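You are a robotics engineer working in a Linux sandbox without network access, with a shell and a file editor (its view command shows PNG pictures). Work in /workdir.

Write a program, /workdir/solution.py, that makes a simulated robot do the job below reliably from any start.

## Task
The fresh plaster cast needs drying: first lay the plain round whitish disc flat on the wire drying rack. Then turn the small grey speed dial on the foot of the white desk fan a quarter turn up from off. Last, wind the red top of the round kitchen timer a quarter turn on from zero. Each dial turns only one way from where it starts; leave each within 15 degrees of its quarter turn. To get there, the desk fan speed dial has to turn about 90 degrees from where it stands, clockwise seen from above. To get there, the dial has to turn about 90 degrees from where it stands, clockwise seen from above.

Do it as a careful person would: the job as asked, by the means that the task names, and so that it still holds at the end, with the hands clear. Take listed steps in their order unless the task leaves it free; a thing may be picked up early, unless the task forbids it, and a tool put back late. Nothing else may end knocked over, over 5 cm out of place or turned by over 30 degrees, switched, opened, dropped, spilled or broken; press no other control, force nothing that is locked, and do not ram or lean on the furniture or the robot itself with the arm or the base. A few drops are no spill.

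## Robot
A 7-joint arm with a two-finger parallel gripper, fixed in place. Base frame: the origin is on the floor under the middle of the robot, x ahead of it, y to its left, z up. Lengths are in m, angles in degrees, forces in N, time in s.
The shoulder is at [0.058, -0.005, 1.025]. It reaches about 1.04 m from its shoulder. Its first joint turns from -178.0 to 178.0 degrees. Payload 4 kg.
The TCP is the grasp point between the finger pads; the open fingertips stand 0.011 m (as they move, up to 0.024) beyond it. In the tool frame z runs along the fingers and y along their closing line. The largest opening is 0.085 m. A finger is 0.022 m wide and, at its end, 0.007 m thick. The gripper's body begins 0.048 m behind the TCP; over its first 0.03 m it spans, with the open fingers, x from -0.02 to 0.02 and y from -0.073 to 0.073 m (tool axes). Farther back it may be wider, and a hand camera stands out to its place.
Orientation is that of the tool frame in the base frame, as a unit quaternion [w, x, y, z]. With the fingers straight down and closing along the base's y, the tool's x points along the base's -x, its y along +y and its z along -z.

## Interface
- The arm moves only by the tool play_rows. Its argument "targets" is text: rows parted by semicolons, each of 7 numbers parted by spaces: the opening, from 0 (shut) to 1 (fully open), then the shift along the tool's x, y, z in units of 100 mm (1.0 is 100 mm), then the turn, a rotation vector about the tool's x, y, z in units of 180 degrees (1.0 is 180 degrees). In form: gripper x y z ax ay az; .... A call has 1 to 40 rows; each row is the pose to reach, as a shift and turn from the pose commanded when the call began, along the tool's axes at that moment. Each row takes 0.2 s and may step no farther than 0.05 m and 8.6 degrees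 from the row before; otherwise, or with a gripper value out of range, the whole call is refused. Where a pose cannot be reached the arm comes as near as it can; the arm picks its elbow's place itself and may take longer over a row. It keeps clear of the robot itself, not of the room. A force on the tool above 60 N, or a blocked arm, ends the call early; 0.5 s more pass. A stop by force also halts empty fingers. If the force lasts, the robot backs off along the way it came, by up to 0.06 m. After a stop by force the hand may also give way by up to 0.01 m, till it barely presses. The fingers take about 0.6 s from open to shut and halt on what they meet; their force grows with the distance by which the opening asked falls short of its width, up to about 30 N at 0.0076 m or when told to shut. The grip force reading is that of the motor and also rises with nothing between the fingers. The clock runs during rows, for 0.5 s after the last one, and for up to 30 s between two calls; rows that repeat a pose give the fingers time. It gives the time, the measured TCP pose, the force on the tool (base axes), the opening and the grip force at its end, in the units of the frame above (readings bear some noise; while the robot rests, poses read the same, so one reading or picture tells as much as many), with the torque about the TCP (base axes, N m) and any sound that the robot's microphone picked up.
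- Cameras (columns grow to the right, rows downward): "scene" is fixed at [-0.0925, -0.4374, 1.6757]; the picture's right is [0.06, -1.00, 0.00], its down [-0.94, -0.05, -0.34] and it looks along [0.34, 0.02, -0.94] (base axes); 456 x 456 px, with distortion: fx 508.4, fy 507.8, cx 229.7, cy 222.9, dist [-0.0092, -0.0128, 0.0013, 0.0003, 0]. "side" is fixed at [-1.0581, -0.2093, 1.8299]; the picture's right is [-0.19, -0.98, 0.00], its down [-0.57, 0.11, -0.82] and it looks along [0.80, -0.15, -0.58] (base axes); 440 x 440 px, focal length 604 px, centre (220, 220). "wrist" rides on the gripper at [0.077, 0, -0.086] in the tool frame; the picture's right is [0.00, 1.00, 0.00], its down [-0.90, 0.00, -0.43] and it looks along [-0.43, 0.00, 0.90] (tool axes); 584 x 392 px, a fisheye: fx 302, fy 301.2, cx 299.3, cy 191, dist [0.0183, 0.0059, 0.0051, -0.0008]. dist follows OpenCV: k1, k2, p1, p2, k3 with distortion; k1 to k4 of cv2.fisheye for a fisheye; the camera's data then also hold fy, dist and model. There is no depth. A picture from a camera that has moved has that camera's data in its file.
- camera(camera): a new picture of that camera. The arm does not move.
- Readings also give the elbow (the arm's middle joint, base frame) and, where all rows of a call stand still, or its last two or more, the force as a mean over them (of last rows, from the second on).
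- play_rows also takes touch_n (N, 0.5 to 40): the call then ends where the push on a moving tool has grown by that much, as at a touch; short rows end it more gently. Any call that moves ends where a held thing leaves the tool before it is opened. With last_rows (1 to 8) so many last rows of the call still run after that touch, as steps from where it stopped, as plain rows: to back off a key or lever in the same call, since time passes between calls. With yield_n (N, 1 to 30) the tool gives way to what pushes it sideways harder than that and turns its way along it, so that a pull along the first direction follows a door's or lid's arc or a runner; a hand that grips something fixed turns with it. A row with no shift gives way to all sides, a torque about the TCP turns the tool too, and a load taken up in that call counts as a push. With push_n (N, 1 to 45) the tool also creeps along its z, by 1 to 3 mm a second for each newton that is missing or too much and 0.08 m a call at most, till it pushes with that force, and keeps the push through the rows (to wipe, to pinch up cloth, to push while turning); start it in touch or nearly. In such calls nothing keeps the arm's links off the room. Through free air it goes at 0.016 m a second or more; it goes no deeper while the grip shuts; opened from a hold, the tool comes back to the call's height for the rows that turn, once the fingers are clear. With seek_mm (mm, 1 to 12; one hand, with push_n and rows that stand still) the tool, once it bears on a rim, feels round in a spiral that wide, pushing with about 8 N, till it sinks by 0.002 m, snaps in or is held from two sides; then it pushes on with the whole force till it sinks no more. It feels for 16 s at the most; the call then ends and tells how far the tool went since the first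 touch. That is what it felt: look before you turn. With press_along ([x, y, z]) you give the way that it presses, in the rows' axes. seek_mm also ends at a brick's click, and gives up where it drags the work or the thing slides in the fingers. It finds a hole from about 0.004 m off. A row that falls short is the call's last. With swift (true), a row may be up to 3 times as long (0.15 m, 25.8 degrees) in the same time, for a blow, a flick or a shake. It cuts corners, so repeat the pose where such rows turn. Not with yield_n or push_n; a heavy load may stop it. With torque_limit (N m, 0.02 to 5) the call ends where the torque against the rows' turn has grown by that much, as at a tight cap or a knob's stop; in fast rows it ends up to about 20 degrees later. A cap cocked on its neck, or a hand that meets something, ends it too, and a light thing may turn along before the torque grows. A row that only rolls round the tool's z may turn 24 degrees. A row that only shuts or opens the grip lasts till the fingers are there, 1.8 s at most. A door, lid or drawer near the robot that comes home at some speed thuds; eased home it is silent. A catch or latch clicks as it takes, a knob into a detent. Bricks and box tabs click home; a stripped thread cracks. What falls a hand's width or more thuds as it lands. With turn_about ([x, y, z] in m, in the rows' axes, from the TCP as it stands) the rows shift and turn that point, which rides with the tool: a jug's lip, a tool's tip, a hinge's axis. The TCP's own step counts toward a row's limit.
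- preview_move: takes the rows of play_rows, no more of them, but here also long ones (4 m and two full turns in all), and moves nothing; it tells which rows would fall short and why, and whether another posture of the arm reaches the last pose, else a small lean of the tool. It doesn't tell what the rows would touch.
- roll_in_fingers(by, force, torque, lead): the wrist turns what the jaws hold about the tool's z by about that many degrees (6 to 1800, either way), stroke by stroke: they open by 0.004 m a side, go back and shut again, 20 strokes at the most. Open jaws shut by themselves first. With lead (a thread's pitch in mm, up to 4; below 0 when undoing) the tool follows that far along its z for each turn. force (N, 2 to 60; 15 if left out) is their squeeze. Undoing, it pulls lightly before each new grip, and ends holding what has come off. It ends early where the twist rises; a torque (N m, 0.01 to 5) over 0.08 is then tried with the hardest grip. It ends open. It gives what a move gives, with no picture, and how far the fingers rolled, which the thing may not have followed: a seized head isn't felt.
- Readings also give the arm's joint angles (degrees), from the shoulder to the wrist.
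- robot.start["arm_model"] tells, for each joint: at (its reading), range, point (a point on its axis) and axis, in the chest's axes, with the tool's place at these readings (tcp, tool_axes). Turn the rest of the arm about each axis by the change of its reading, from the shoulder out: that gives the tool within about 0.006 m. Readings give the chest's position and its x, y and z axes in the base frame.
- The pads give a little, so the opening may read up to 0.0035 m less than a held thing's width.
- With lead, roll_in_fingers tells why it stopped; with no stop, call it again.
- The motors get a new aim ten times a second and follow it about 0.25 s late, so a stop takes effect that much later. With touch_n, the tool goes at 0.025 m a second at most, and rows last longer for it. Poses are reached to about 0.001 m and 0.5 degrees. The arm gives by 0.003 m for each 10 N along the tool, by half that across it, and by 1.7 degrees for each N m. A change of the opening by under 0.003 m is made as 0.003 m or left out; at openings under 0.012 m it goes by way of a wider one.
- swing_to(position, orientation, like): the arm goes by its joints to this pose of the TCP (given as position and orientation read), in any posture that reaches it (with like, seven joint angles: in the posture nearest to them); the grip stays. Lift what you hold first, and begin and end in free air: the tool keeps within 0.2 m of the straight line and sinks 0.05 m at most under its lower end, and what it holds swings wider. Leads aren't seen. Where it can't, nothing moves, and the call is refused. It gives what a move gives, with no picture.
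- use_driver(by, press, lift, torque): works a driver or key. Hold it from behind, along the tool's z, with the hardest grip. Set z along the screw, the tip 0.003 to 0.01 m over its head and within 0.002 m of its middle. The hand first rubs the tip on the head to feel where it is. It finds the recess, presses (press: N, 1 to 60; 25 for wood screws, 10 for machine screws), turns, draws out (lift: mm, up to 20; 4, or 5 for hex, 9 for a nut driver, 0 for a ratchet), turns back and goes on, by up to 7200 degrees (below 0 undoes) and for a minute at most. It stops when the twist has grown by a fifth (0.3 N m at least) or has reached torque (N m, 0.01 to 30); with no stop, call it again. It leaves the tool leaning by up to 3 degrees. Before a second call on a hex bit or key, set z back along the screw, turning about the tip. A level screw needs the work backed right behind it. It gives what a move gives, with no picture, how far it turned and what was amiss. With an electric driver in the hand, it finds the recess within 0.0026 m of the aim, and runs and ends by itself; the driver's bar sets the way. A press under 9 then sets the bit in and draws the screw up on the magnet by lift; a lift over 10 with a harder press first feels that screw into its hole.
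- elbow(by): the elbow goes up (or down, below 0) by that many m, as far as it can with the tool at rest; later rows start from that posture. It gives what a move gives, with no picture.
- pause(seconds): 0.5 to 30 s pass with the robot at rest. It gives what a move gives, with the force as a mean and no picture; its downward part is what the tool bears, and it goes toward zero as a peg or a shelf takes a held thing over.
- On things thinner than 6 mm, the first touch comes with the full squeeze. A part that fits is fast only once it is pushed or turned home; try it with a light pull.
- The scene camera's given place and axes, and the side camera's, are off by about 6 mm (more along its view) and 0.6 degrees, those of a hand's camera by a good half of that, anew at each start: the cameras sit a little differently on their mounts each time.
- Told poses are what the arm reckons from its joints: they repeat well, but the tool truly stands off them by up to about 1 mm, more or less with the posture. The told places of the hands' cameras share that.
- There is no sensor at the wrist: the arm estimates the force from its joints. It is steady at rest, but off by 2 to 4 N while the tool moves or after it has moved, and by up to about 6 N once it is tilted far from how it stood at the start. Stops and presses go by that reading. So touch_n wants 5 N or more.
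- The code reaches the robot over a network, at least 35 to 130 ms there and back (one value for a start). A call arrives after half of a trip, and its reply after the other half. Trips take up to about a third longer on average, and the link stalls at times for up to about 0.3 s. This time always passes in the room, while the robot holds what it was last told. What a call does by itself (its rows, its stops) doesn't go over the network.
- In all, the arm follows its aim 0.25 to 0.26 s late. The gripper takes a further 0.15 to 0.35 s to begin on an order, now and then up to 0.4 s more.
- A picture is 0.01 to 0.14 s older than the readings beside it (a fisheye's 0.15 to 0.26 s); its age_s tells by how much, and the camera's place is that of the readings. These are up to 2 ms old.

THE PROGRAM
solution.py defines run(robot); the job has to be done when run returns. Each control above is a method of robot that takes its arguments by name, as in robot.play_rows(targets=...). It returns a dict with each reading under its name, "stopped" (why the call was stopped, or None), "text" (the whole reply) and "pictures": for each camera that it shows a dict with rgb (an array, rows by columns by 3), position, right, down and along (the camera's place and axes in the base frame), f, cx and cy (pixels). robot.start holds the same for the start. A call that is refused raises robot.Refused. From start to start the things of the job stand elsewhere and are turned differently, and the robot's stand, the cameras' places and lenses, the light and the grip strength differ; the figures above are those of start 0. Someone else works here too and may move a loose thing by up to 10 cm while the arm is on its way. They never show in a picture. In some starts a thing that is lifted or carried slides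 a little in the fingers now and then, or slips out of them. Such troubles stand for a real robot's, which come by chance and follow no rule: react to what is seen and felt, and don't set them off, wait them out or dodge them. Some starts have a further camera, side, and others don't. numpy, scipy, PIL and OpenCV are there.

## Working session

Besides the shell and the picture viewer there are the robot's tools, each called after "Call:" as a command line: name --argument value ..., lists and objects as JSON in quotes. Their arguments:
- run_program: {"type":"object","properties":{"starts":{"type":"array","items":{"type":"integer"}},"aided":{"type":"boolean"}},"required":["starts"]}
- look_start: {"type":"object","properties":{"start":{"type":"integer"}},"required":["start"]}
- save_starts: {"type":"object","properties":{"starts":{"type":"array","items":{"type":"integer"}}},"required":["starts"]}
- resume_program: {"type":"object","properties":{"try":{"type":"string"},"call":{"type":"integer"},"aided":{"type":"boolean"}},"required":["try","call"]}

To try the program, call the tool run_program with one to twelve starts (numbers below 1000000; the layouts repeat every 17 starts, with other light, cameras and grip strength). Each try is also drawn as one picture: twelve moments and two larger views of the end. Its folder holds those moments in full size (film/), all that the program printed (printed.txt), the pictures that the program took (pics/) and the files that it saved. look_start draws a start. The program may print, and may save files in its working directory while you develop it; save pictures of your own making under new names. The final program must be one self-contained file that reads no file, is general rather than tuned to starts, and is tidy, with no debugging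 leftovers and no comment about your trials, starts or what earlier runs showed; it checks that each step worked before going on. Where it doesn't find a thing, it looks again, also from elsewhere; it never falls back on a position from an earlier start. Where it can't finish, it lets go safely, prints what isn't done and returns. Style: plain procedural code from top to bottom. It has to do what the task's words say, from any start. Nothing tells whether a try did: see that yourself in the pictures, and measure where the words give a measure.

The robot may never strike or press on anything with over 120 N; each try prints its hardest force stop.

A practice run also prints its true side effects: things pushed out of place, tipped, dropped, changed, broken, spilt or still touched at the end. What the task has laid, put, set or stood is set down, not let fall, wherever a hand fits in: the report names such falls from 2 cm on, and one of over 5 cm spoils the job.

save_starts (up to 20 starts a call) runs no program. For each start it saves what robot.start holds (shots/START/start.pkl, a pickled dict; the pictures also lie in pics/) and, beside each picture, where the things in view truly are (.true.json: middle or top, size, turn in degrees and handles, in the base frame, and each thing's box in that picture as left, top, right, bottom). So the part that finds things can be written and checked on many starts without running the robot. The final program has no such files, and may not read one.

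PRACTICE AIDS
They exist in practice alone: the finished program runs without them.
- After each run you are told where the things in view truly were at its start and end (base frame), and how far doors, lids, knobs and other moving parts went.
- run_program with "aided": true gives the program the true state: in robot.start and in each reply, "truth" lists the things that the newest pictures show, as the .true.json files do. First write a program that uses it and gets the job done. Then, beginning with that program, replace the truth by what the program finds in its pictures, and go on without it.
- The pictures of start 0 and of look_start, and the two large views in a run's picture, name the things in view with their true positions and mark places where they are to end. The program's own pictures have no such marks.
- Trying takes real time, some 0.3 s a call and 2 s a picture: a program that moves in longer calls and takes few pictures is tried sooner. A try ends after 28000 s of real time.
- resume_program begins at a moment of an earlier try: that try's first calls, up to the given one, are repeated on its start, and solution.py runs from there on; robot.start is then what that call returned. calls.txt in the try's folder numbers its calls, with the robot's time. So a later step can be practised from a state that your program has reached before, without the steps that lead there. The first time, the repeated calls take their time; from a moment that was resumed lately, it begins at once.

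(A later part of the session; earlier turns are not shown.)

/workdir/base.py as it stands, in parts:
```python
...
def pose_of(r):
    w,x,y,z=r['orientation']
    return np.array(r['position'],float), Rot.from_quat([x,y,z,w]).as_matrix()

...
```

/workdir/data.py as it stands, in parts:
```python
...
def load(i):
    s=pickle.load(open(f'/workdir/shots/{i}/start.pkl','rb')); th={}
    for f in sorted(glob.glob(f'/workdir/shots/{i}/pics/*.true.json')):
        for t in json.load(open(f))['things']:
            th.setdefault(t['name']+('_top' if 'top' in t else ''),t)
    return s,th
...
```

Call:
run_program --starts '[0,4,6,7,9,12]' --aided true

```text
start 0: the program ran to its end; ended at 86 s after 80 calls; force stops 0; side effects: none; picture: runs/011_start0/film.png
truly, at the start (base frame, m): fresh round cast middle [0.185, -0.663, 0.748], turned -173.0 degrees; drying rack top [0.095, -0.435, 0.771], turned 0.0 degrees; desk fan speed dial middle [0.243, -0.485, 0.781], turned to 0.0 degrees (shut 0.0, open 120.0); dial middle [-0.014, -0.63, 0.788], turned to 0.0 degrees (shut 0.0, open 355.0); desk fan head middle [0.33, -0.485, 1.006], turned to 0.0 degrees (shut 0.0, open 25.0); desk fan vanes middle [0.258, -0.485, 1.006], turned to -0.0 degrees (shut 0.0, open 360.0); desk fan middle [0.305, -0.485, 0.876], turned 0.0 degrees; desk fan plug middle [0.476, -0.6, 0.9], turned -90.0 degrees; desk fan cord middle [0.448, -0.572, 0.777]; drying rack middle [0.095, -0.434, 0.756], turned 0.0 degrees
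truly, at the end (base frame, m): fresh round cast middle [0.095, -0.414, 0.779], turned -172.0 degrees; drying rack top [0.095, -0.435, 0.771], turned 0.0 degrees; desk fan speed dial middle [0.243, -0.485, 0.781], turned to 89.6 degrees (shut 0.0, open 120.0); dial middle [-0.014, -0.632, 0.788], turned to 86.8 degrees (shut 0.0, open 355.0); kitchen timer middle [-0.014, -0.632, 0.757], turned -5.0 degrees; square mould middle [0.055, -0.66, 0.755], turned 8.0 degrees; powder spoon middle [-0.065, -0.525, 0.749], turned 4.0 degrees; kitchen scale middle [-0.13, -0.72, 0.749], turned 0.0 degrees; round mould middle [0.045, -0.77, 0.755], turned 0.0 degrees; mixing stick middle [-0.206, -0.558, 0.811], turned 0.0 degrees; kitchen scale tare button middle [-0.075, -0.806, 0.759], slid to -0.0 (shut 0.0, open 0.002); mixing stick middle [-0.206, -0.535, 0.811], turned 0.0 degrees; mixing stick middle [-0.206, -0.512, 0.811], turned 0.0 degrees; alginate jar lid middle [-0.1, -0.405, 0.842], turned 0.0 degrees; stick pot middle [-0.22, -0.535, 0.782], turned 0.0 degrees; drying rack middle [0.095, -0.434, 0.756], turned 0.0 degrees
truly, parts that move: desk fan speed dial turns from 0 (shut) to 120 (open) degrees: 0 at the start, 0 to 89.6 on the way, 89.6 at the end; dial turns from 0 (shut) to 355 (open) degrees: 0 at the start, 0 to 87.2 on the way, 86.8 at the end; desk fan head turns from 0 (shut) to 25 (open) degrees: 0 at the start, 0 to 0.2 on the way, 0.2 at the end; desk fan vanes turns from 0 (shut) to 360 (open) degrees: -0 at the start, -0 to 21945.1 on the way, 21945.1 at the end; vibrator plate slides from 0 (shut) to 3 (open) mm: -0 at the start, -0 to -0 on the way, -0 at the end; kitchen scale tare button slides from 0 (shut) to 2 (open) mm: -0 at the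 start, -0 to -0 on the way, -0 at the end
shut 0.07; lifted 0.07; carried 0.07;

start 4: the program ran to its end; ended at 81 s after 77 calls; force stops 0; side effects: none; picture: runs/011_start4/film.png
truly, at the start (base frame, m): fresh round cast middle [0.19, -0.733, 0.748], turned 63.0 degrees; drying rack top [0.095, -0.485, 0.771], turned 0.0 degrees; desk fan speed dial middle [0.243, -0.535, 0.781], turned to 0.0 degrees (shut 0.0, open 120.0); dial middle [-0.014, -0.68, 0.788], turned to 0.0 degrees (shut 0.0, open 355.0); desk fan vanes middle [0.258, -0.535, 1.006], turned to -0.0 degrees (shut 0.0, open 360.0); desk fan head middle [0.33, -0.535, 1.006], turned to 0.0 degrees (shut 0.0, open 25.0); alginate jar lid middle [-0.1, -0.455, 0.842], turned 0.0 degrees; drying rack middle [0.095, -0.484, 0.756], turned 0.0 degrees; alginate jar middle [-0.1, -0.455, 0.792], turned 0.0 degrees; plaster jar lid middle [-0.215, -0.455, 0.842], turned 0.0 degrees; desk fan middle [0.305, -0.535, 0.876], turned 0.0 degrees; powder spoon middle [-0.065, -0.575, 0.749], turned 4.0 degrees
truly, at the end (base frame, m): fresh round cast middle [0.095, -0.466, 0.779], turned 63.0 degrees; drying rack top [0.095, -0.485, 0.771], turned 0.0 degrees; desk fan speed dial middle [0.243, -0.535, 0.781], turned to 89.9 degrees (shut 0.0, open 120.0); dial middle [-0.014, -0.681, 0.788], turned to 89.3 degrees (shut 0.0, open 355.0); kitchen timer middle [-0.014, -0.681, 0.757], turned -3.0 degrees; square mould middle [0.055, -0.71, 0.755], turned 8.0 degrees; powder spoon middle [-0.065, -0.575, 0.749], turned 4.0 degrees; kitchen scale middle [-0.13, -0.77, 0.749], turned 0.0 degrees; round mould middle [0.045, -0.82, 0.755], turned 0.0 degrees; mixing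 stick middle [-0.206, -0.608, 0.811], turned 0.0 degrees; kitchen scale tare button middle [-0.075, -0.856, 0.759], slid to -0.0 (shut 0.0, open 0.002); mixing stick middle [-0.206, -0.585, 0.811], turned 0.0 degrees; mixing stick middle [-0.206, -0.562, 0.811], turned 0.0 degrees; alginate jar lid middle [-0.1, -0.455, 0.842], turned 0.0 degrees; stick pot middle [-0.22, -0.585, 0.782], turned 0.0 degrees; drying rack middle [0.095, -0.484, 0.756], turned 0.0 degrees
truly, parts that move: desk fan speed dial turns from 0 (shut) to 120 (open) degrees: 0 at the start, 0 to 89.9 on the way, 89.9 at the end; dial turns from 0 (shut) to 355 (open) degrees: 0 at the start, 0 to 89.7 on the way, 89.3 at the end; desk fan vanes turns from 0 (shut) to 360 (open) degrees: -0 at the start, -0 to 22753 on the way, 22753 at the end; desk fan head turns from 0 (shut) to 25 (open) degrees: 0 at the start, 0 to 0.2 on the way, 0.2 at the end; vibrator plate slides from 0 (shut) to 3 (open) mm: -0 at the start, -0 to -0 on the way, -0 at the end; kitchen scale tare button slides from 0 (shut) to 2 (open) mm: -0 at the start, -0 to -0 on the way, -0 at the end
no way
shut 0.0695; lifted 0.0695; carried 0.0695;

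start 6: the program crashed; ended at 23 s after 20 calls; force stops 0; side effects: none; picture: runs/011_start6/film.png
truly, at the start (base frame, m): fresh round cast middle [0.679, -0.374, 0.748], turned -87.0 degrees; drying rack top [0.375, -0.311, 0.771], turned 45.0 degrees; desk fan speed dial middle [0.515, -0.242, 0.781], turned to 0.0 degrees (shut 0.0, open 120.0); dial middle [0.436, -0.526, 0.788], turned to 0.0 degrees (shut 0.0, open 355.0); desk fan vanes middle [0.525, -0.231, 1.006], turned to -0.0 degrees (shut 0.0, open 360.0); desk fan head middle [0.576, -0.181, 1.006], turned to 0.0 degrees (shut 0.0, open 25.0); desk fan middle [0.559, -0.198, 0.876], turned 45.0 degrees; drying rack middle [0.374, -0.311, 0.756], turned 45.0 degrees; alginate jar lid middle [0.216, -0.428, 0.842], turned 45.0 degrees; desk fan plug middle [0.761, -0.158, 0.9], turned -45.0 degrees
truly, at the end (base frame, m): fresh round cast middle [0.743, -0.322, 0.748], turned -86.0 degrees; drying rack top [0.375, -0.311, 0.771], turned 45.0 degrees; desk fan speed dial middle [0.515, -0.242, 0.781], turned to 0.0 degrees (shut 0.0, open 120.0); dial middle [0.436, -0.526, 0.788], turned to 0.0 degrees (shut 0.0, open 355.0); vibrator plate middle [0.768, -0.484, 0.827], slid to -0.0 (shut 0.0, open 0.003); vibrating table middle [0.768, -0.484, 0.776], turned 45.0 degrees; vibrating table cord middle [0.873, -0.343, 0.776]; desk fan cord middle [0.721, -0.158, 0.777]; desk fan middle [0.559, -0.198, 0.876], turned 45.0 degrees; desk fan plug middle [0.761, -0.158, 0.9], turned -45.0 degrees; vibrating table plug middle [0.913, -0.311, 0.9], turned -45.0 degrees; square mould middle [0.505, -0.499, 0.755], turned 53.0 degrees; round mould middle [0.576, -0.583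, 0.755], turned 45.0 degrees; desk fan vanes middle [0.525, -0.231, 1.006], turned to -0.0 degrees (shut 0.0, open 360.0); desk fan head middle [0.576, -0.181, 1.006], turned to 0.0 degrees (shut 0.0, open 25.0); kitchen timer middle [0.436, -0.526, 0.757], turned 45.0 degrees
truly, parts that move: desk fan speed dial turns from 0 (shut) to 120 (open) degrees: 0 at the start, 0 to 0 on the way, 0 at the end; dial turns from 0 (shut) to 355 (open) degrees: 0 at the start, 0 to 0 on the way, 0 at the end; desk fan vanes turns from 0 (shut) to 360 (open) degrees: -0 at the start, -0 to -0 on the way, -0 at the end; desk fan head turns from 0 (shut) to 25 (open) degrees: 0 at the start, 0 to 0 on the way, 0 at the end; vibrator plate slides from 0 (shut) to 3 (open) mm: -0 at the start, -0.4 to -0 on the way, -0 at the end; kitchen scale tare button slides from 0 (shut) to 2 (open) mm: -0 at the start, -0 to -0 on the way, -0 at the end
mid moved [[0.68, -0.37, 0.75], [0.44, -0.53, 0.79], [0.38, -0.31, 0.77]] [[0.73, -0.34, 0.75], [0.44, -0.53, 0.79], [0.38, -0.31, 0.77]]
hover moved [[0.73, -0.34, 0.75], [0.44, -0.53, 0.79], [0.38, -0.31, 0.77]] [[0.74, -0.32, 0.75], [0.44, -0.53, 0.79], [0.38, -0.31, 0.77]]
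Traceback (most recent call last):
  File "solution.py", line 365, in run
    try: work(job)
         ~~~~^^^^^
  File "solution.py", line 380, in work
    follow(job,route[:-1]); look(job,name='hover')
               ~~~~~^^^^^
TypeError: 'NoneType' object is not subscriptable

start 7: the program ran to its end; ended at 85 s after 81 calls; force stops 0; side effects: none; picture: runs/011_start7/film.png
truly, at the start (base frame, m): fresh round cast middle [0.085, -0.575, 0.748], turned 0.0 degrees; drying rack top [0.095, -0.435, 0.771], turned 0.0 degrees; desk fan speed dial middle [0.243, -0.485, 0.781], turned to 0.0 degrees (shut 0.0, open 120.0); dial middle [0.163, -0.658, 0.788], turned to 0.0 degrees (shut 0.0, open 355.0); alginate jar lid middle [-0.1, -0.405, 0.842], turned 0.0 degrees; plaster jar lid middle [-0.215, -0.405, 0.842], turned 0.0 degrees; mixing stick middle [-0.206, -0.512, 0.811], turned 0.0 degrees; alginate jar middle [-0.1, -0.405, 0.792], turned 0.0 degrees; plaster jar middle [-0.215, -0.405, 0.792], turned 0.0 degrees; mixing stick middle [-0.206, -0.535, 0.811], turned 0.0 degrees; mixing stick middle [-0.206, -0.558, 0.811], turned 0.0 degrees; stick pot middle [-0.22, -0.535, 0.782], turned 0.0 degrees; water jug middle [-0.355, -0.43, 0.812], turned -160.0 degrees; powder spoon middle [-0.065, -0.525, 0.749], turned 4.0 degrees; drying rack middle [0.095, -0.434, 0.756], turned 0.0 degrees; mixing cup middle [-0.35, -0.575, 0.79], turned 0.0 degrees
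truly, at the end (base frame, m): fresh round cast middle [0.095, -0.415, 0.779], turned -5.0 degrees; drying rack top [0.096, -0.433, 0.771], turned 0.0 degrees; desk fan speed dial middle [0.243, -0.485, 0.781], turned to 89.8 degrees (shut 0.0, open 120.0); dial middle [0.163, -0.657, 0.788], turned to 83.4 degrees (shut 0.0, open 355.0); kitchen timer middle [0.163, -0.657, 0.757], turned -18.0 degrees; square mould middle [0.055, -0.66, 0.755], turned 8.0 degrees; round mould middle [0.045, -0.77, 0.755], turned 0.0 degrees; vibrator plate middle [0.25, -0.835, 0.827], slid to -0.0 (shut 0.0, open 0.003); desk fan vanes middle [0.258, -0.485, 1.006], turned to 21540.6 degrees (shut 0.0, open 360.0); vibrating table middle [0.25, -0.835, 0.776], turned 0.0 degrees; drying rack middle [0.096, -0.433, 0.756], turned 0.0 degrees; desk fan middle [0.305, -0.485, 0.876], turned 0.0 degrees; powder spoon middle [-0.065, -0.525, 0.749], turned 4.0 degrees; desk fan head middle [0.33, -0.485, 1.006], turned to 0.2 degrees (shut 0.0, open 25.0); kitchen scale tare button middle [-0.075, -0.806, 0.759], slid to -0.0 (shut 0.0, open 0.002); desk fan plug middle [0.476, -0.6, 0.9], turned -90.0 degrees
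truly, parts that move: desk fan speed dial turns from 0 (shut) to 120 (open) degrees: 0 at the start, 0 to 89.8 on the way, 89.8 at the end; dial turns from 0 (shut) to 355 (open) degrees: 0 at the start, 0 to 84 on the way, 83.4 at the end; desk fan vanes turns from 0 (shut) to 360 (open) degrees: -0 at the start, -0 to 21540.6 on the way, 21540.6 at the end; desk fan head turns from 0 (shut) to 25 (open) degrees: 0 at the start, 0 to 0.2 on the way, 0.2 at the end; vibrator plate slides from 0 (shut) to 3 (open) mm: -0 at the start, -0 to -0 on the way, -0 at the end; kitchen scale tare button slides from 0 (shut) to 2 (open) mm: -0 at the start, -0 to -0 on the way, -0 at the end
mid moved [[0.08, -0.57, 0.75], [0.16, -0.66, 0.79], [0.1, -0.44, 0.77]] [[0.13, -0.56, 0.75], [0.16, -0.66, 0.79], [0.1, -0.44, 0.77]]
hover moved [[0.13, -0.56, 0.75], [0.16, -0.66, 0.79], [0.1, -0.44, 0.77]] [[0.15, -0.56, 0.75], [0.16, -0.66, 0.79], [0.1, -0.44, 0.77]]
shut 0.0701; lifted 0.0701; carried 0.0701;

start 9: the program ran to its end; ended at 134 s after 133 calls; force stops 1, the hardest at 60 N; side effects: none; picture: runs/011_start9/film.png
truly, at the start (base frame, m): fresh round cast middle [0.205, -0.755, 0.748], turned 91.0 degrees; drying rack top [0.095, -0.485, 0.771], turned 0.0 degrees; desk fan speed dial middle [0.243, -0.535, 0.781], turned to 0.0 degrees (shut 0.0, open 120.0); dial middle [-0.014, -0.68, 0.788], turned to 0.0 degrees (shut 0.0, open 355.0); desk fan vanes middle [0.258, -0.535, 1.006], turned to -0.0 degrees (shut 0.0, open 360.0); desk fan head middle [0.33, -0.535, 1.006], turned to 0.0 degrees (shut 0.0, open 25.0); drying rack middle [0.095, -0.484, 0.756], turned 0.0 degrees; alginate jar lid middle [-0.1, -0.455, 0.842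], turned 0.0 degrees; desk fan middle [0.305, -0.535, 0.876], turned 0.0 degrees; alginate jar middle [-0.1, -0.455, 0.792], turned 0.0 degrees; powder spoon middle [-0.065, -0.575, 0.749], turned 4.0 degrees; plaster jar lid middle [-0.215, -0.455, 0.842], turned 0.0 degrees; kitchen timer middle [-0.014, -0.68, 0.757], turned 0.0 degrees; square mould middle [0.055, -0.71, 0.755], turned 8.0 degrees; desk fan plug middle [0.476, -0.65, 0.9], turned -90.0 degrees; mixing stick middle [-0.206, -0.562, 0.811], turned 0.0 degrees
truly, at the end (base frame, m): fresh round cast middle [0.278, -0.759, 0.748], turned 156.0 degrees; drying rack top [0.095, -0.485, 0.771], turned 0.0 degrees; desk fan speed dial middle [0.243, -0.535, 0.781], turned to 89.0 degrees (shut 0.0, open 120.0); dial middle [-0.014, -0.681, 0.788], turned to 81.5 degrees (shut 0.0, open 355.0); kitchen timer middle [-0.014, -0.681, 0.757], turned -11.0 degrees; square mould middle [0.055, -0.71, 0.755], turned 8.0 degrees; powder spoon middle [-0.065, -0.575, 0.749], turned 4.0 degrees; kitchen scale middle [-0.13, -0.77, 0.749], turned 0.0 degrees; round mould middle [0.045, -0.82, 0.755], turned 0.0 degrees; mixing stick middle [-0.206, -0.608, 0.811], turned 0.0 degrees; kitchen scale tare button middle [-0.075, -0.856, 0.759], slid to -0.0 (shut 0.0, open 0.002); mixing stick middle [-0.206, -0.585, 0.811], turned 0.0 degrees; mixing stick middle [-0.206, -0.562, 0.811], turned 0.0 degrees; alginate jar lid middle [-0.1, -0.455, 0.842], turned 0.0 degrees; stick pot middle [-0.22, -0.585, 0.782], turned 0.0 degrees; drying rack middle [0.095, -0.484, 0.756], turned 0.0 degrees
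truly, parts that move: desk fan speed dial turns from 0 (shut) to 120 (open) degrees: 0 at the start, 0 to 89.1 on the way, 89 at the end; dial turns from 0 (shut) to 355 (open) degrees: 0 at the start, 0 to 81.9 on the way, 81.5 at the end; desk fan vanes turns from 0 (shut) to 360 (open) degrees: -0 at the start, -0 to 21286.8 on the way, 21286.8 at the end; desk fan head turns from 0 (shut) to 25 (open) degrees: 0 at the start, 0 to 0.2 on the way, 0.2 at the end; vibrator plate slides from 0 (shut) to 3 (open) mm: -0 at the start, -0 to -0 on the way, 0 at the end; kitchen scale tare button slides from 0 (shut) to 2 (open) mm: -0 at the start, -0 to -0 on the way, -0 at the end
no way
shut stopped in row 1: the held thing left the tool; the commanded pose is now the measured one
shut 0.0139; lifted 0.0; carried 0.0; shut stopped in row 1: the force on the tool passed its limit at 60 N (the readings are from after the stop); the commanded pose is now the measured one
shut 0.0125; lifted 0.0; carried 0.0; shut 0.0615; lifted stopped in row 3: the held thing left the tool; the commanded pose is now the measured one
lifted 0.0; carried 0.0; around moved [[0.26, -0.78, 0.75], [-0.01, -0.68, 0.79], [0.1, -0.48, 0.77]] [[0.28, -0.76, 0.75], [-0.01, -0.68, 0.79], [0.1, -0.48, 0.77]]
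around stopped in row 6: the arm was blocked (hand on something outside); the commanded pose is now the measured one
shut 0.0339; lifted 0.0339; carried 0.0339;

start 12: the program crashed; ended at 83 s after 80 calls; force stops 0; side effects: none; picture: runs/011_start12/film.png
truly, at the start (base frame, m): fresh round cast middle [0.085, -0.625, 0.748], turned 0.0 degrees; drying rack top [0.095, -0.485, 0.771], turned 0.0 degrees; desk fan speed dial middle [0.243, -0.535, 0.781], turned to 0.0 degrees (shut 0.0, open 120.0); dial middle [0.191, -0.741, 0.788], turned to 0.0 degrees (shut 0.0, open 355.0); desk fan vanes middle [0.258, -0.535, 1.006], turned to -0.0 degrees (shut 0.0, open 360.0); alginate jar lid middle [-0.1, -0.455, 0.842], turned 0.0 degrees; desk fan head middle [0.33, -0.535, 1.006], turned to 0.0 degrees (shut 0.0, open 25.0); drying rack middle [0.095, -0.484, 0.756], turned 0.0 degrees; alginate jar middle [-0.1, -0.455, 0.792], turned 0.0 degrees; plaster jar lid middle [-0.215, -0.455, 0.842], turned 0.0 degrees; powder spoon middle [-0.065, -0.575, 0.749], turned 4.0 degrees; plaster jar middle [-0.215, -0.455, 0.792], turned 0.0 degrees; mixing stick middle [-0.206, -0.562, 0.811], turned 0.0 degrees
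truly, at the end (base frame, m): fresh round cast middle [0.094, -0.468, 0.779], turned -9.0 degrees; drying rack top [0.093, -0.461, 0.771], turned 0.0 degrees; desk fan speed dial middle [0.243, -0.535, 0.781], turned to 90.6 degrees (shut 0.0, open 120.0); dial middle [0.191, -0.741, 0.788], turned to 0.0 degrees (shut 0.0, open 355.0); desk fan vanes middle [0.258, -0.535, 1.006], turned to 21489.5 degrees (shut 0.0, open 360.0); alginate jar lid middle [-0.1, -0.455, 0.842], turned 0.0 degrees; powder spoon middle [-0.065, -0.575, 0.749], turned 4.0 degrees; square mould middle [0.055, -0.71, 0.755], turned 8.0 degrees; drying rack middle [0.093, -0.461, 0.756], turned 0.0 degrees; alginate jar middle [-0.1, -0.455, 0.792], turned 0.0 degrees; desk fan head middle [0.33, -0.535, 1.006], turned to 0.2 degrees (shut 0.0, open 25.0); mixing stick middle [-0.206, -0.585, 0.811], turned 0.0 degrees; mixing stick middle [-0.206, -0.608, 0.811], turned 0.0 degrees; mixing stick middle [-0.206, -0.562, 0.811], turned 0.0 degrees; kitchen timer middle [0.191, -0.741, 0.757], turned -154.0 degrees; round mould middle [0.045, -0.82, 0.755], turned 0.0 degrees
truly, parts that move: desk fan speed dial turns from 0 (shut) to 120 (open) degrees: 0 at the start, 0 to 90.6 on the way, 90.6 at the end; dial turns from 0 (shut) to 355 (open) degrees: 0 at the start, 0 to 0 on the way, 0 at the end; desk fan vanes turns from 0 (shut) to 360 (open) degrees: -0 at the start, -0 to 21489.5 on the way, 21489.5 at the end; desk fan head turns from 0 (shut) to 25 (open) degrees: 0 at the start, 0 to 0.2 on the way, 0.2 at the end; kitchen scale tare button slides from 0 (shut) to 2 (open) mm: -0 at the start, -0 to -0 on the way, -0 at the end; vibrator plate slides from 0 (shut) to 3 (open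) mm: -0 at the start, -0 to -0 on the way, -0 at the end
no way
mid moved [[0.08, -0.62, 0.75], [0.19, -0.74, 0.79], [0.1, -0.48, 0.77]] [[0.14, -0.65, 0.75], [0.19, -0.74, 0.79], [0.1, -0.48, 0.77]]
shut 0.0696; lifted 0.0696; carried stopped in row 6: the held thing left the tool; the commanded pose is now the measured one
carried 0.0192; shut 0.07; lifted 0.07; carried 0.07; Traceback (most recent call last):
  File "<frozen runpy>", line 203, in _run_module_as_main
  File "<frozen runpy>", line 88, in _run_code
  File "solution.py", line 365, in run
    try: work(job)
         ~~~~^^^^^
  File "solution.py", line 421, in work
    follow(job,route[:3]); look(job,name='thover'); g=route[3]
               ~~~~~^^^^
TypeError: 'NoneType' object is not subscriptable
```

```bash
cd /workdir; cat > lg.py <<'E'
import pickle,sys,numpy as np
from base import *
def show(run,a=0,b=999):
    d=pickle.load(open(f'runs/{run}/log.pkl','rb'))
    for i,e in list(enumerate(d['log']))[a:b]:
        r=e['reply']; p,R=pose_of(r); h=np.degrees(np.arctan2(R[1,1],R[0,1]))-90; l=np.degrees(np.arctan2(R[:2,2]@[np.cos(np.radians(h)),np.sin(np.radians(h))],-R[2,2]))
        c=e['known'].get('fresh round cast',{})
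        print(i,e['name'],r['time_s'],p.round(3),round(h),round(l),np.round(r['joint angles']).astype(int),r['gripper_width'],np.round(r['ft_force'],0),c.get('centre'),c.get('tilt'),(r['stopped'] or '')[:40])
if __name__=='__main__': show(sys.argv[1],*map(int,sys.argv[2:]))
E
python lg.py 011_start9 4 34; echo; python lg.py 011_start12 4 22; echo; python lg.py 011_start6 4;  python lg.py 011_start7 4 14
```

```text
4 survey2 6.9 [-0.028 -0.575  1.02 ] -35 0 [ -90   40   19   54  -12   88 -109] 0.0853 [-0.  2. -0.] [0.205, -0.755, 0.748] 0 
5 hover 9.8 [ 0.176 -0.74   0.846] -25 20 [ -87   67    7   33  -26   73 -110] 0.0853 [ 2.  0. -0.] [0.205, -0.755, 0.748] 0 
6 mid 10.8 [ 0.19  -0.749  0.794] -25 20 [ -86   72    7   32  -26   69 -110] 0.0853 [-3.  1.  0.] [0.205, -0.755, 0.748] 0 
7 around 12.2 [ 0.194 -0.757  0.767] -26 21 [ -85   74    7   32  -27   65 -110] 0.0853 [-10.   5.   6.] [0.205, -0.755, 0.748] 0 
8 shut 13.7 [ 0.197 -0.757  0.783] -27 21 [ -85   73    7   32  -27   66 -111] 0.0139 [0. 0. 5.] [0.211, -0.768, 0.748] 0 stopped in row 1: the held thing left th
9 lifted 14.9 [ 0.201 -0.752  0.8  ] -25 20 [ -85   72    8   29  -26   71 -111] 0.0 [-0.  1. -1.] [0.21, -0.77, 0.748] 0 
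10 carried 18.1 [ 0.09  -0.463  0.803] -25 20 [-102   38   -4  110  -34   31  -77] 0.0 [-1.  2.  0.] [0.21, -0.77, 0.748] 0 
11 laid 21.0 [ 0.063 -0.45   0.887] -25 19 [-102   27    0  107  -28   45  -82] 0.0847 [-1.  1. -1.] [0.21, -0.77, 0.748] 0 
12 again 22.8 [ 0.073 -0.505  1.047] 0 0 [-86  28   4  70  -2  82 -90] 0.0847 [-0. -0.  1.] [0.21, -0.77, 0.748] 0 
13 hover 25.9 [ 0.166 -0.744  0.834] -30 30 [ -93   63   -1   47  -30   59 -104] 0.0847 [ 0.  0. -1.] [0.21, -0.77, 0.748] 0 
14 mid 26.9 [ 0.184 -0.76   0.79 ] -30 30 [ -91   68   -1   44  -31   55 -104] 0.0861 [-5.  3.  3.] [0.21, -0.77, 0.748] 0 
15 around 28.3 [ 0.182 -0.772  0.772] -32 30 [ -91   71    0   43  -31   53 -105] 0.0844 [-22.  11.  18.] [0.21, -0.77, 0.748] 0 
16 shut 29.6 [ 0.201 -0.772  0.783] -31 31 [ -90   72    0   38  -31   58 -107] 0.0125 [-1.  5.  8.] [0.225, -0.769, 0.748] 0 stopped in row 1: the force on the tool 
17 lifted 31.1 [ 0.205 -0.768  0.803] -30 30 [ -89   69    0   40  -31   59 -107] 0.0 [-1.  2. -1.] [0.223, -0.769, 0.748] 0 
18 carried 34.5 [ 0.09  -0.463  0.804] -30 30 [-120   41  -21  115  -41   23  -68] 0.0 [ 0.  0. -0.] [0.223, -0.769, 0.748] 0 
19 laid 37.6 [ 0.05  -0.44   0.882] -30 30 [-123   29  -16  114  -37   38  -71] 0.0853 [-1.  1. -0.] [0.223, -0.769, 0.748] 0 
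20 again 39.7 [ 0.072 -0.506  1.048] 0 0 [-92  28  -6  70   3  82 -94] 0.0853 [-0.  1. -1.] [0.223, -0.769, 0.748] 0 
21 hover 42.7 [ 0.18  -0.744  0.837] -30 30 [ -95   63  -11   48  -19   56 -109] 0.0853 [ 0.  1. -1.] [0.223, -0.769, 0.748] 0 
22 mid 43.7 [ 0.194 -0.761  0.794] -31 30 [ -93   68  -10   45  -20   52 -110] 0.0864 [-9.  3.  4.] [0.223, -0.769, 0.748] 0 
23 around 45.3 [ 0.204 -0.768  0.767] -31 30 [ -92   72  -10   42  -20   52 -111] 0.0861 [-21.   7.  14.] [0.227, -0.768, 0.748] 0 
24 shut 46.6 [ 0.213 -0.762  0.771] -30 30 [ -92   72  -10   40  -20   56 -111] 0.0615 [-18.  17.  18.] [0.235, -0.773, 0.748] 0 
25 lifted 47.9 [ 0.233 -0.766  0.79 ] -29 30 [ -90   71   -9   40  -20   55 -112] 0.0 [-1.  0. -0.] [0.258, -0.776, 0.748] 0 stopped in row 3: the held thing left th
26 carried 51.4 [ 0.091 -0.463  0.806] -30 30 [-126   43  -30  115  -28   20  -80] 0.0 [-2.  1. -1.] [0.258, -0.776, 0.748] 0 
27 laid 54.1 [ 0.051 -0.44   0.884] -30 30 [-132   31  -29  114  -27   35  -80] 0.0847 [-0.  1. -1.] [0.258, -0.776, 0.748] 0 
28 again 56.1 [ 0.072 -0.505  1.05 ] 0 0 [-100   29  -20   70   10   83  -99] 0.0847 [-1.  0. -0.] [0.258, -0.776, 0.748] 0 
29 hover 61.9 [ 0.215 -0.751  0.84 ] -30 30 [ -94   65  -18   45  -11   56 -116] 0.0847 [-1.  2. -1.] [0.258, -0.776, 0.748] 0 
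30 mid 62.9 [ 0.219 -0.773  0.81 ] -32 31 [ -93   69  -17   43  -11   51 -117] 0.0841 [-19.   7.  17.] [0.258, -0.776, 0.748] 0 
31 around 65.2 [ 0.26  -0.778  0.797] -30 32 [ -90   72  -16   38  -13   52 -117] 0.0783 [-6. 22. 12.] [0.277, -0.76, 0.748] 0 stopped in row 6: the arm was blocked (h
32 shut 66.6 [ 0.255 -0.785  0.792] -30 31 [ -89   74  -16   32  -13   57 -118] 0.0339 [-7.  2.  3.] [0.278, -0.759, 0.748] 0 
33 lifted 67.6 [ 0.262 -0.772  0.804] -30 30 [ -89   72  -16   35  -12   57 -119] 0.0339 [-1.  0.  0.] [0.278, -0.759, 0.748] 0 

4 survey2 6.1 [-0.027 -0.575  1.021] -35 0 [ -95   40    8   54   -5   87 -113] 0.0851 [-0. -0.  1.] [0.085, -0.625, 0.748] 0 
5 hover 8.9 [ 0.085 -0.625  0.849] -65 0 [ -82   53   14   60  -12   68 -151] 0.0851 [-0. -0. -2.] [0.085, -0.625, 0.748] 0 
6 mid 10.0 [ 0.085 -0.625  0.794] -65 0 [ -82   57   12   63  -11   61 -150] 0.0851 [-0.  0. -1.] [0.136, -0.651, 0.748] 0 
7 hover 11.8 [ 0.124 -0.638  0.849] -45 10 [ -86   50    4   68  -12   56 -131] 0.0851 [ 0.  0. -0.] [0.147, -0.657, 0.748] 0 
8 hover 13.3 [ 0.133 -0.647  0.849] -35 10 [ -87   52    2   63  -11   60 -122] 0.0851 [-0.  1. -1.] [0.147, -0.657, 0.748] 0 
9 mid 14.3 [ 0.141 -0.652  0.795] -35 10 [ -86   56    0   64  -10   54 -123] 0.0851 [-1.  1. -0.] [0.147, -0.657, 0.748] 0 
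10 around 15.8 [ 0.146 -0.656  0.761] -35 10 [ -86   60    1   63  -11   51 -122] 0.0851 [-0.  1. -1.] [0.147, -0.657, 0.748] 0 
11 shut 17.5 [ 0.146 -0.656  0.761] -35 10 [ -86   60    1   64  -11   51 -122] 0.0696 [-1.  1.  1.] [0.147, -0.656, 0.748] 0 
12 lifted 18.7 [ 0.146 -0.656  0.804] -35 10 [ -86   56    2   62  -11   56 -123] 0.0696 [ 0.  1. -1.] [0.147, -0.656, 0.791] 0 
13 carried 20.6 [ 0.115 -0.542  0.813] -35 11 [ -89   42   -1   92  -12   39 -117] 0.0192 [ 1. -0.  4.] [0.116, -0.566, 0.779] 0 stopped in row 6: the held thing left th
14 laid 23.1 [ 0.101 -0.532  0.896] -35 10 [ -90   34    2   89  -12   52 -117] 0.0851 [-1.  1. -0.] [0.1, -0.598, 0.767] 36 
15 again 25.0 [ 0.073 -0.505  1.045] 0 0 [-90  28  -3  70   1  82 -92] 0.0851 [ 0.  0. -0.] [0.1, -0.598, 0.767] 36 
16 hover 28.8 [ 0.1   -0.615  0.862] -270 10 [-93  62 -20  42  16  88 -11] 0.0851 [ 0. -0.  0.] [0.1, -0.598, 0.767] 36 
17 mid 29.8 [ 0.1   -0.605  0.808] 90 10 [-93  63 -19  50  16  80 -12] 0.0851 [-0. -0.  1.] [0.1, -0.598, 0.767] 36 
18 around 31.2 [ 0.1   -0.598  0.773] 90 10 [-94  64 -20  54  18  75 -13] 0.0851 [ 1. -0.  0.] [0.1, -0.598, 0.767] 36 
19 shut 33.0 [ 0.1   -0.599  0.774] 90 10 [-94  64 -20  54  18  75 -13] 0.07 [ 1. -0.  0.] [0.101, -0.598, 0.767] 36 
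20 lifted 34.2 [ 0.1   -0.599  0.817] 90 10 [-94  61 -20  52  17  80 -12] 0.07 [-0.  0. -1.] [0.101, -0.598, 0.811] 36 
21 carried 36.1 [ 0.094 -0.471  0.802] 90 10 [-99  47 -22  88  17  58 -18] 0.07 [ 1. -2.  5.] [0.095, -0.469, 0.796] 34 

4 survey2 13.5 [ 0.515 -0.469  1.011] 55 0 [-46  55   0  26   0 100 -79] 0.0851 [-1. -0.  2.] [0.679, -0.374, 0.748] 0 
5 hover 19.3 [ 0.644 -0.409  0.84 ] 45 30 [-49  70  -8  30 -23  81 -84] 0.0851 [-1. -1.  4.] [0.679, -0.374, 0.748] 0 
6 mid 20.3 [ 0.66  -0.399  0.811] 44 29 [-48  69  -8  40 -24  70 -82] 0.0851 [-18.   1.  24.] [0.726, -0.336, 0.748] 0 
7 hover 22.5 [ 0.693 -0.362  0.824] 45 31 [-44  76  -7  21 -24  85 -92] 0.0851 [-0. -4.  5.] [0.743, -0.322, 0.748] 0 
4 survey2 9.4 [ 0.083 -0.645  1.01 ] 10 0 [-88  53   0  30   0  98 -82] 0.0852 [-2.  2.  2.] [0.085, -0.575, 0.748] 0 
5 hover 12.7 [ 0.085 -0.575  0.849] 80 0 [-96  48 -17  73  14  62 -22] 0.0852 [0. 2. 2.] [0.085, -0.575, 0.748] 0 
6 mid 13.7 [ 0.085 -0.576  0.793] 80 0 [-96  52 -15  76  15  54 -23] 0.0852 [-1.  0.  2.] [0.132, -0.565, 0.748] 0 
7 hover 15.5 [ 0.127 -0.58   0.849] 70 10 [-92  55 -14  57   7  77 -30] 0.0852 [-0.  1.  2.] [0.149, -0.561, 0.748] 0 
8 hover 17.2 [ 0.138 -0.593  0.846] 70 20 [-90  67 -15  34   4  97 -28] 0.0852 [1. 3. 2.] [0.149, -0.561, 0.748] 0 
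9 mid 18.2 [ 0.144 -0.575  0.794] 70 20 [-91  67 -16  45   6  87 -29] 0.0852 [-0.  2.  2.] [0.149, -0.561, 0.748] 0 
10 around 19.7 [ 0.148 -0.564  0.762] 70 20 [-91  67 -16  50   6  81 -29] 0.0852 [-0.  1.  1.] [0.149, -0.561, 0.748] 0 
11 shut 21.4 [ 0.148 -0.564  0.762] 70 20 [-91  67 -16  50   6  82 -29] 0.0701 [0. 2. 4.] [0.15, -0.561, 0.748] 0 
12 lifted 22.7 [ 0.148 -0.563  0.805] 70 20 [-91  64 -16  49   5  86 -29] 0.0701 [1. 2. 0.] [0.15, -0.56, 0.791] 0 
13 carried 24.8 [ 0.094 -0.418  0.806] 70 20 [-101   47  -18   90    5   63  -27] 0.0701 [-1. -0.  1.] [0.095, -0.414, 0.792] 0 
```

View /workdir/runs/011_start9/film.png

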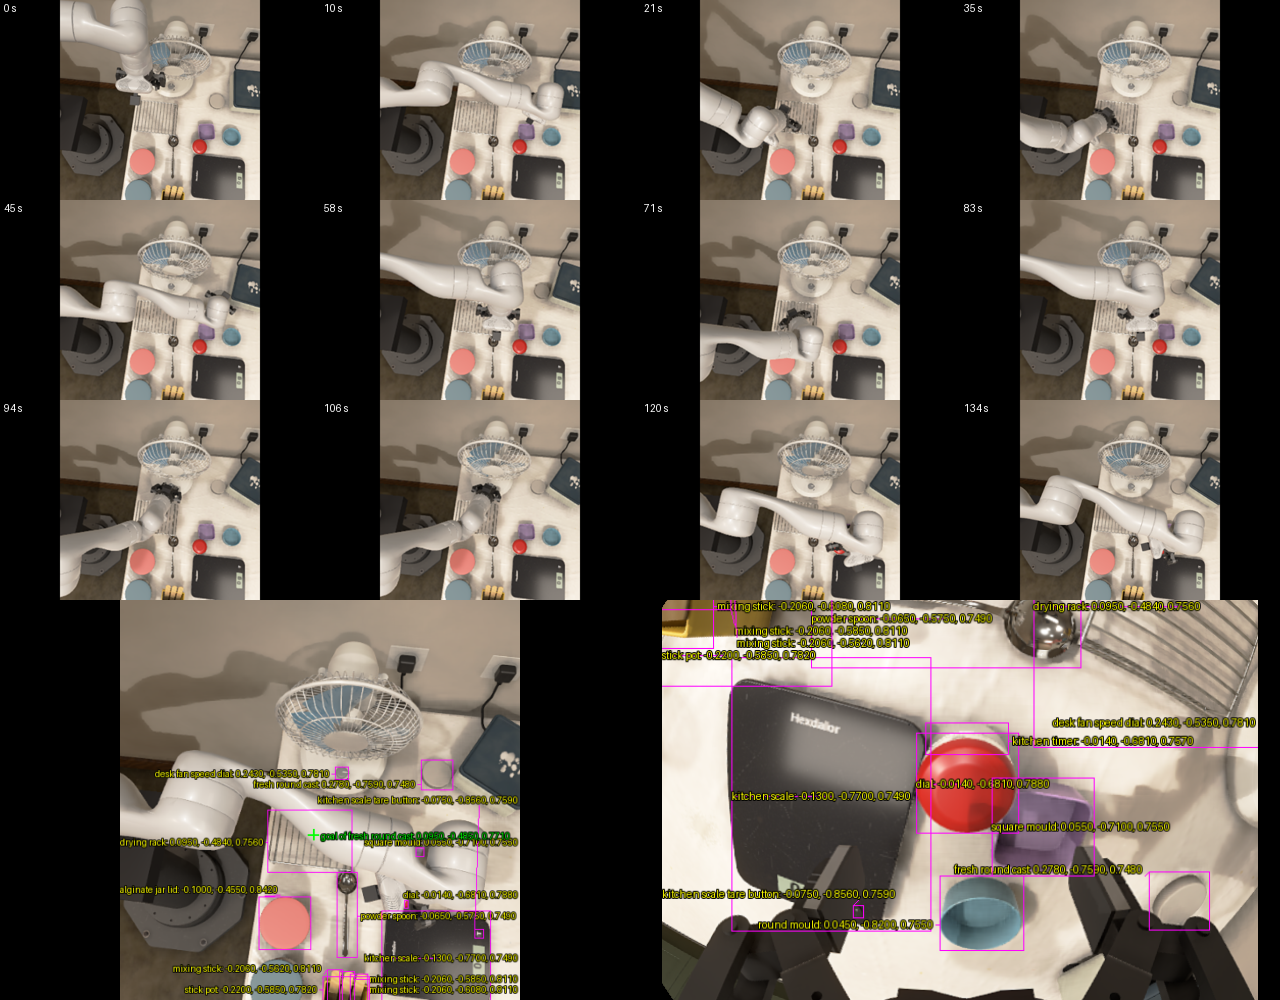

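```bash
cd /workdir; cat >> lg.py <<'E'
def mont(run,idx,out='view/a.png',cols=3,k=0.75):
    import cv2
    d=pickle.load(open(f'runs/{run}/log.pkl','rb')); ims=[]
    for i in idx:
        e=d['log'][i]; im=cv2.resize(cv2.cvtColor(e['pic']['rgb'],cv2.COLOR_RGB2BGR),(int(584*k),int(392*k)),interpolation=cv2.INTER_AREA)
        cv2.putText(im,f"{i} {e['name']}",(5,18),0,.55,(0,200,0),2); ims.append(im)
    while len(ims)%cols: ims.append(ims[0]*0)
    cv2.imwrite(out,np.vstack([np.hstack(ims[j:j+cols]) for j in range(0,len(ims),cols)]))
E
python -c "
import lg; lg.mont('011_start9',[1,2,3,4,5,6,7,13,15])
import pickle
d=pickle.load(open('runs/011_start9/log.pkl','rb'))
for k,v in d['log'][-1]['known'].items(): print(k,v.get('centre') or v.get('top'),v.get('size'),v.get('yaw'))
"
```

```text
fresh round cast [0.278, -0.759, 0.748] [0.07, 0.07, 0.016] 156.0
drying rack_top [0.095, -0.485, 0.771] [0.124, 0.16] 0.0
desk fan speed dial [0.243, -0.535, 0.781] None None
dial [-0.014, -0.681, 0.788] None None
desk fan vanes [0.258, -0.535, 1.006] None None
desk fan head [0.33, -0.535, 1.006] None None
drying rack [0.095, -0.484, 0.756] [0.147, 0.185, 0.032] 0.0
alginate jar lid [-0.1, -0.455, 0.842] [0.096, 0.096, 0.013] 0.0
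desk fan [0.305, -0.535, 0.876] [0.21, 0.21, 0.272] 0.0
alginate jar [-0.1, -0.455, 0.792] [0.094, 0.094, 0.105] 0.0
powder spoon [-0.065, -0.575, 0.749] [0.177, 0.045, 0.018] 4.0
plaster jar lid [-0.215, -0.455, 0.842] [0.096, 0.096, 0.013] 0.0
kitchen timer [-0.014, -0.681, 0.757] [0.062, 0.062, 0.034] -11.0
square mould [0.055, -0.71, 0.755] [0.07, 0.07, 0.03] 8.0
desk fan plug [0.476, -0.65, 0.9] [0.036, 0.04, 0.043] -90.0
mixing stick [-0.206, -0.562, 0.811] [0.002, 0.018, 0.15] 0.0
stick pot [-0.22, -0.585, 0.782] [0.05, 0.085, 0.085] 0.0
vibrator plate [0.294, -0.896, 0.827] None None
vibrating table [0.294, -0.896, 0.776] [0.17, 0.15, 0.072] -30.0
round mould [0.045, -0.82, 0.755] [0.077, 0.075, 0.03] 0.0
vibrating table cord [0.441, -0.882, 0.776] None None
kitchen scale tare button [-0.075, -0.856, 0.759] None None
desk fan cord [0.448, -0.622, 0.777] None None
plaster jar [-0.215, -0.455, 0.792] [0.094, 0.094, 0.105] 0.0
kitchen scale [-0.13, -0.77, 0.749] [0.17, 0.22, 0.018] 0.0
vibrating table plug [0.476, -0.865, 0.9] [0.036, 0.04, 0.043] -90.0
```

View /workdir/view/a.png

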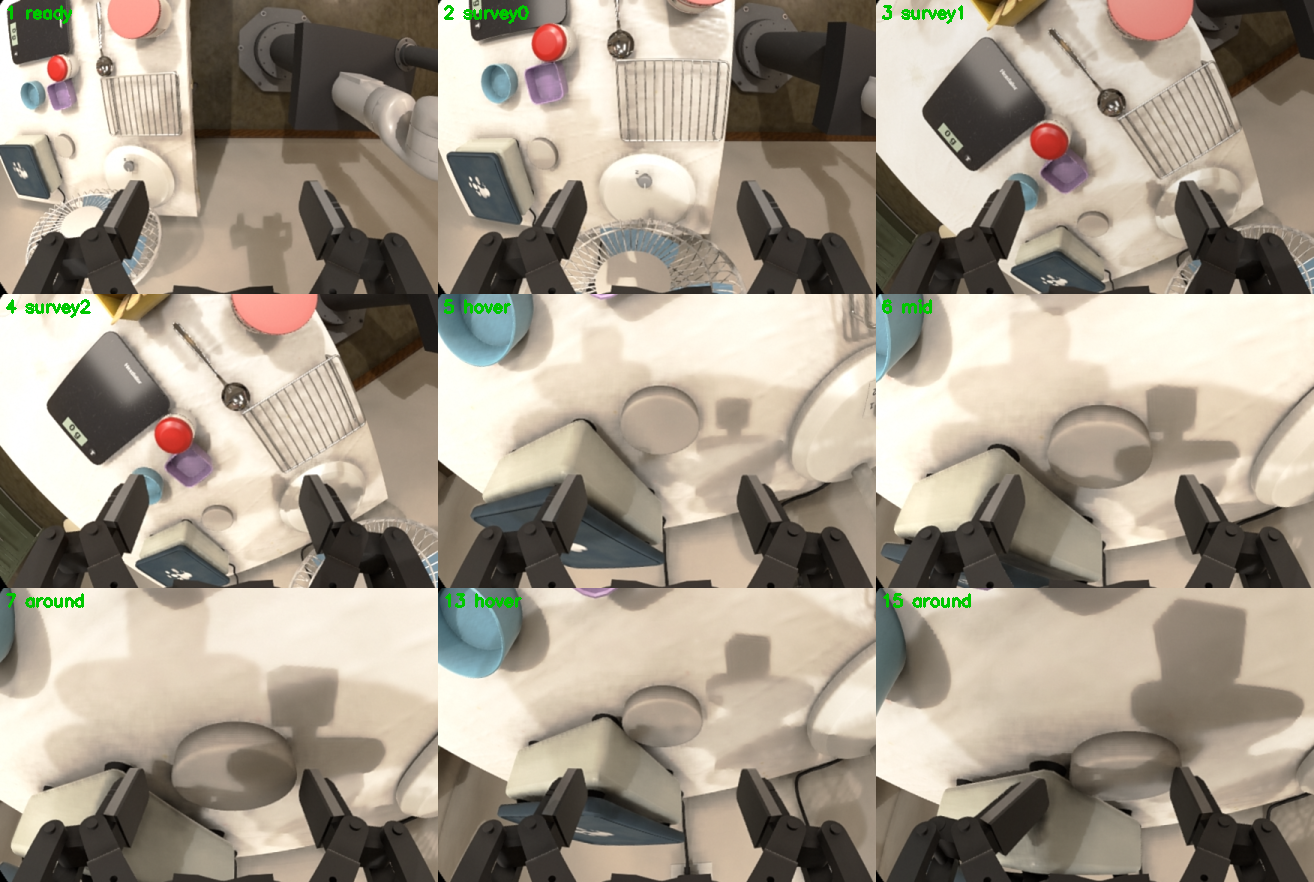

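```bash
cd /workdir; python -c "
import lg,pickle
d=pickle.load(open('runs/011_start0/log.pkl','rb'))
ix={e['name']:i for i,e in enumerate(d['log'])}
lg.mont('011_start0',[ix[n] for n in 'lifted carried laid knobview atdial knobview2 survey3 thover tmid tshut tdone tafter'.split()])
"
```

```text
(no output)
```

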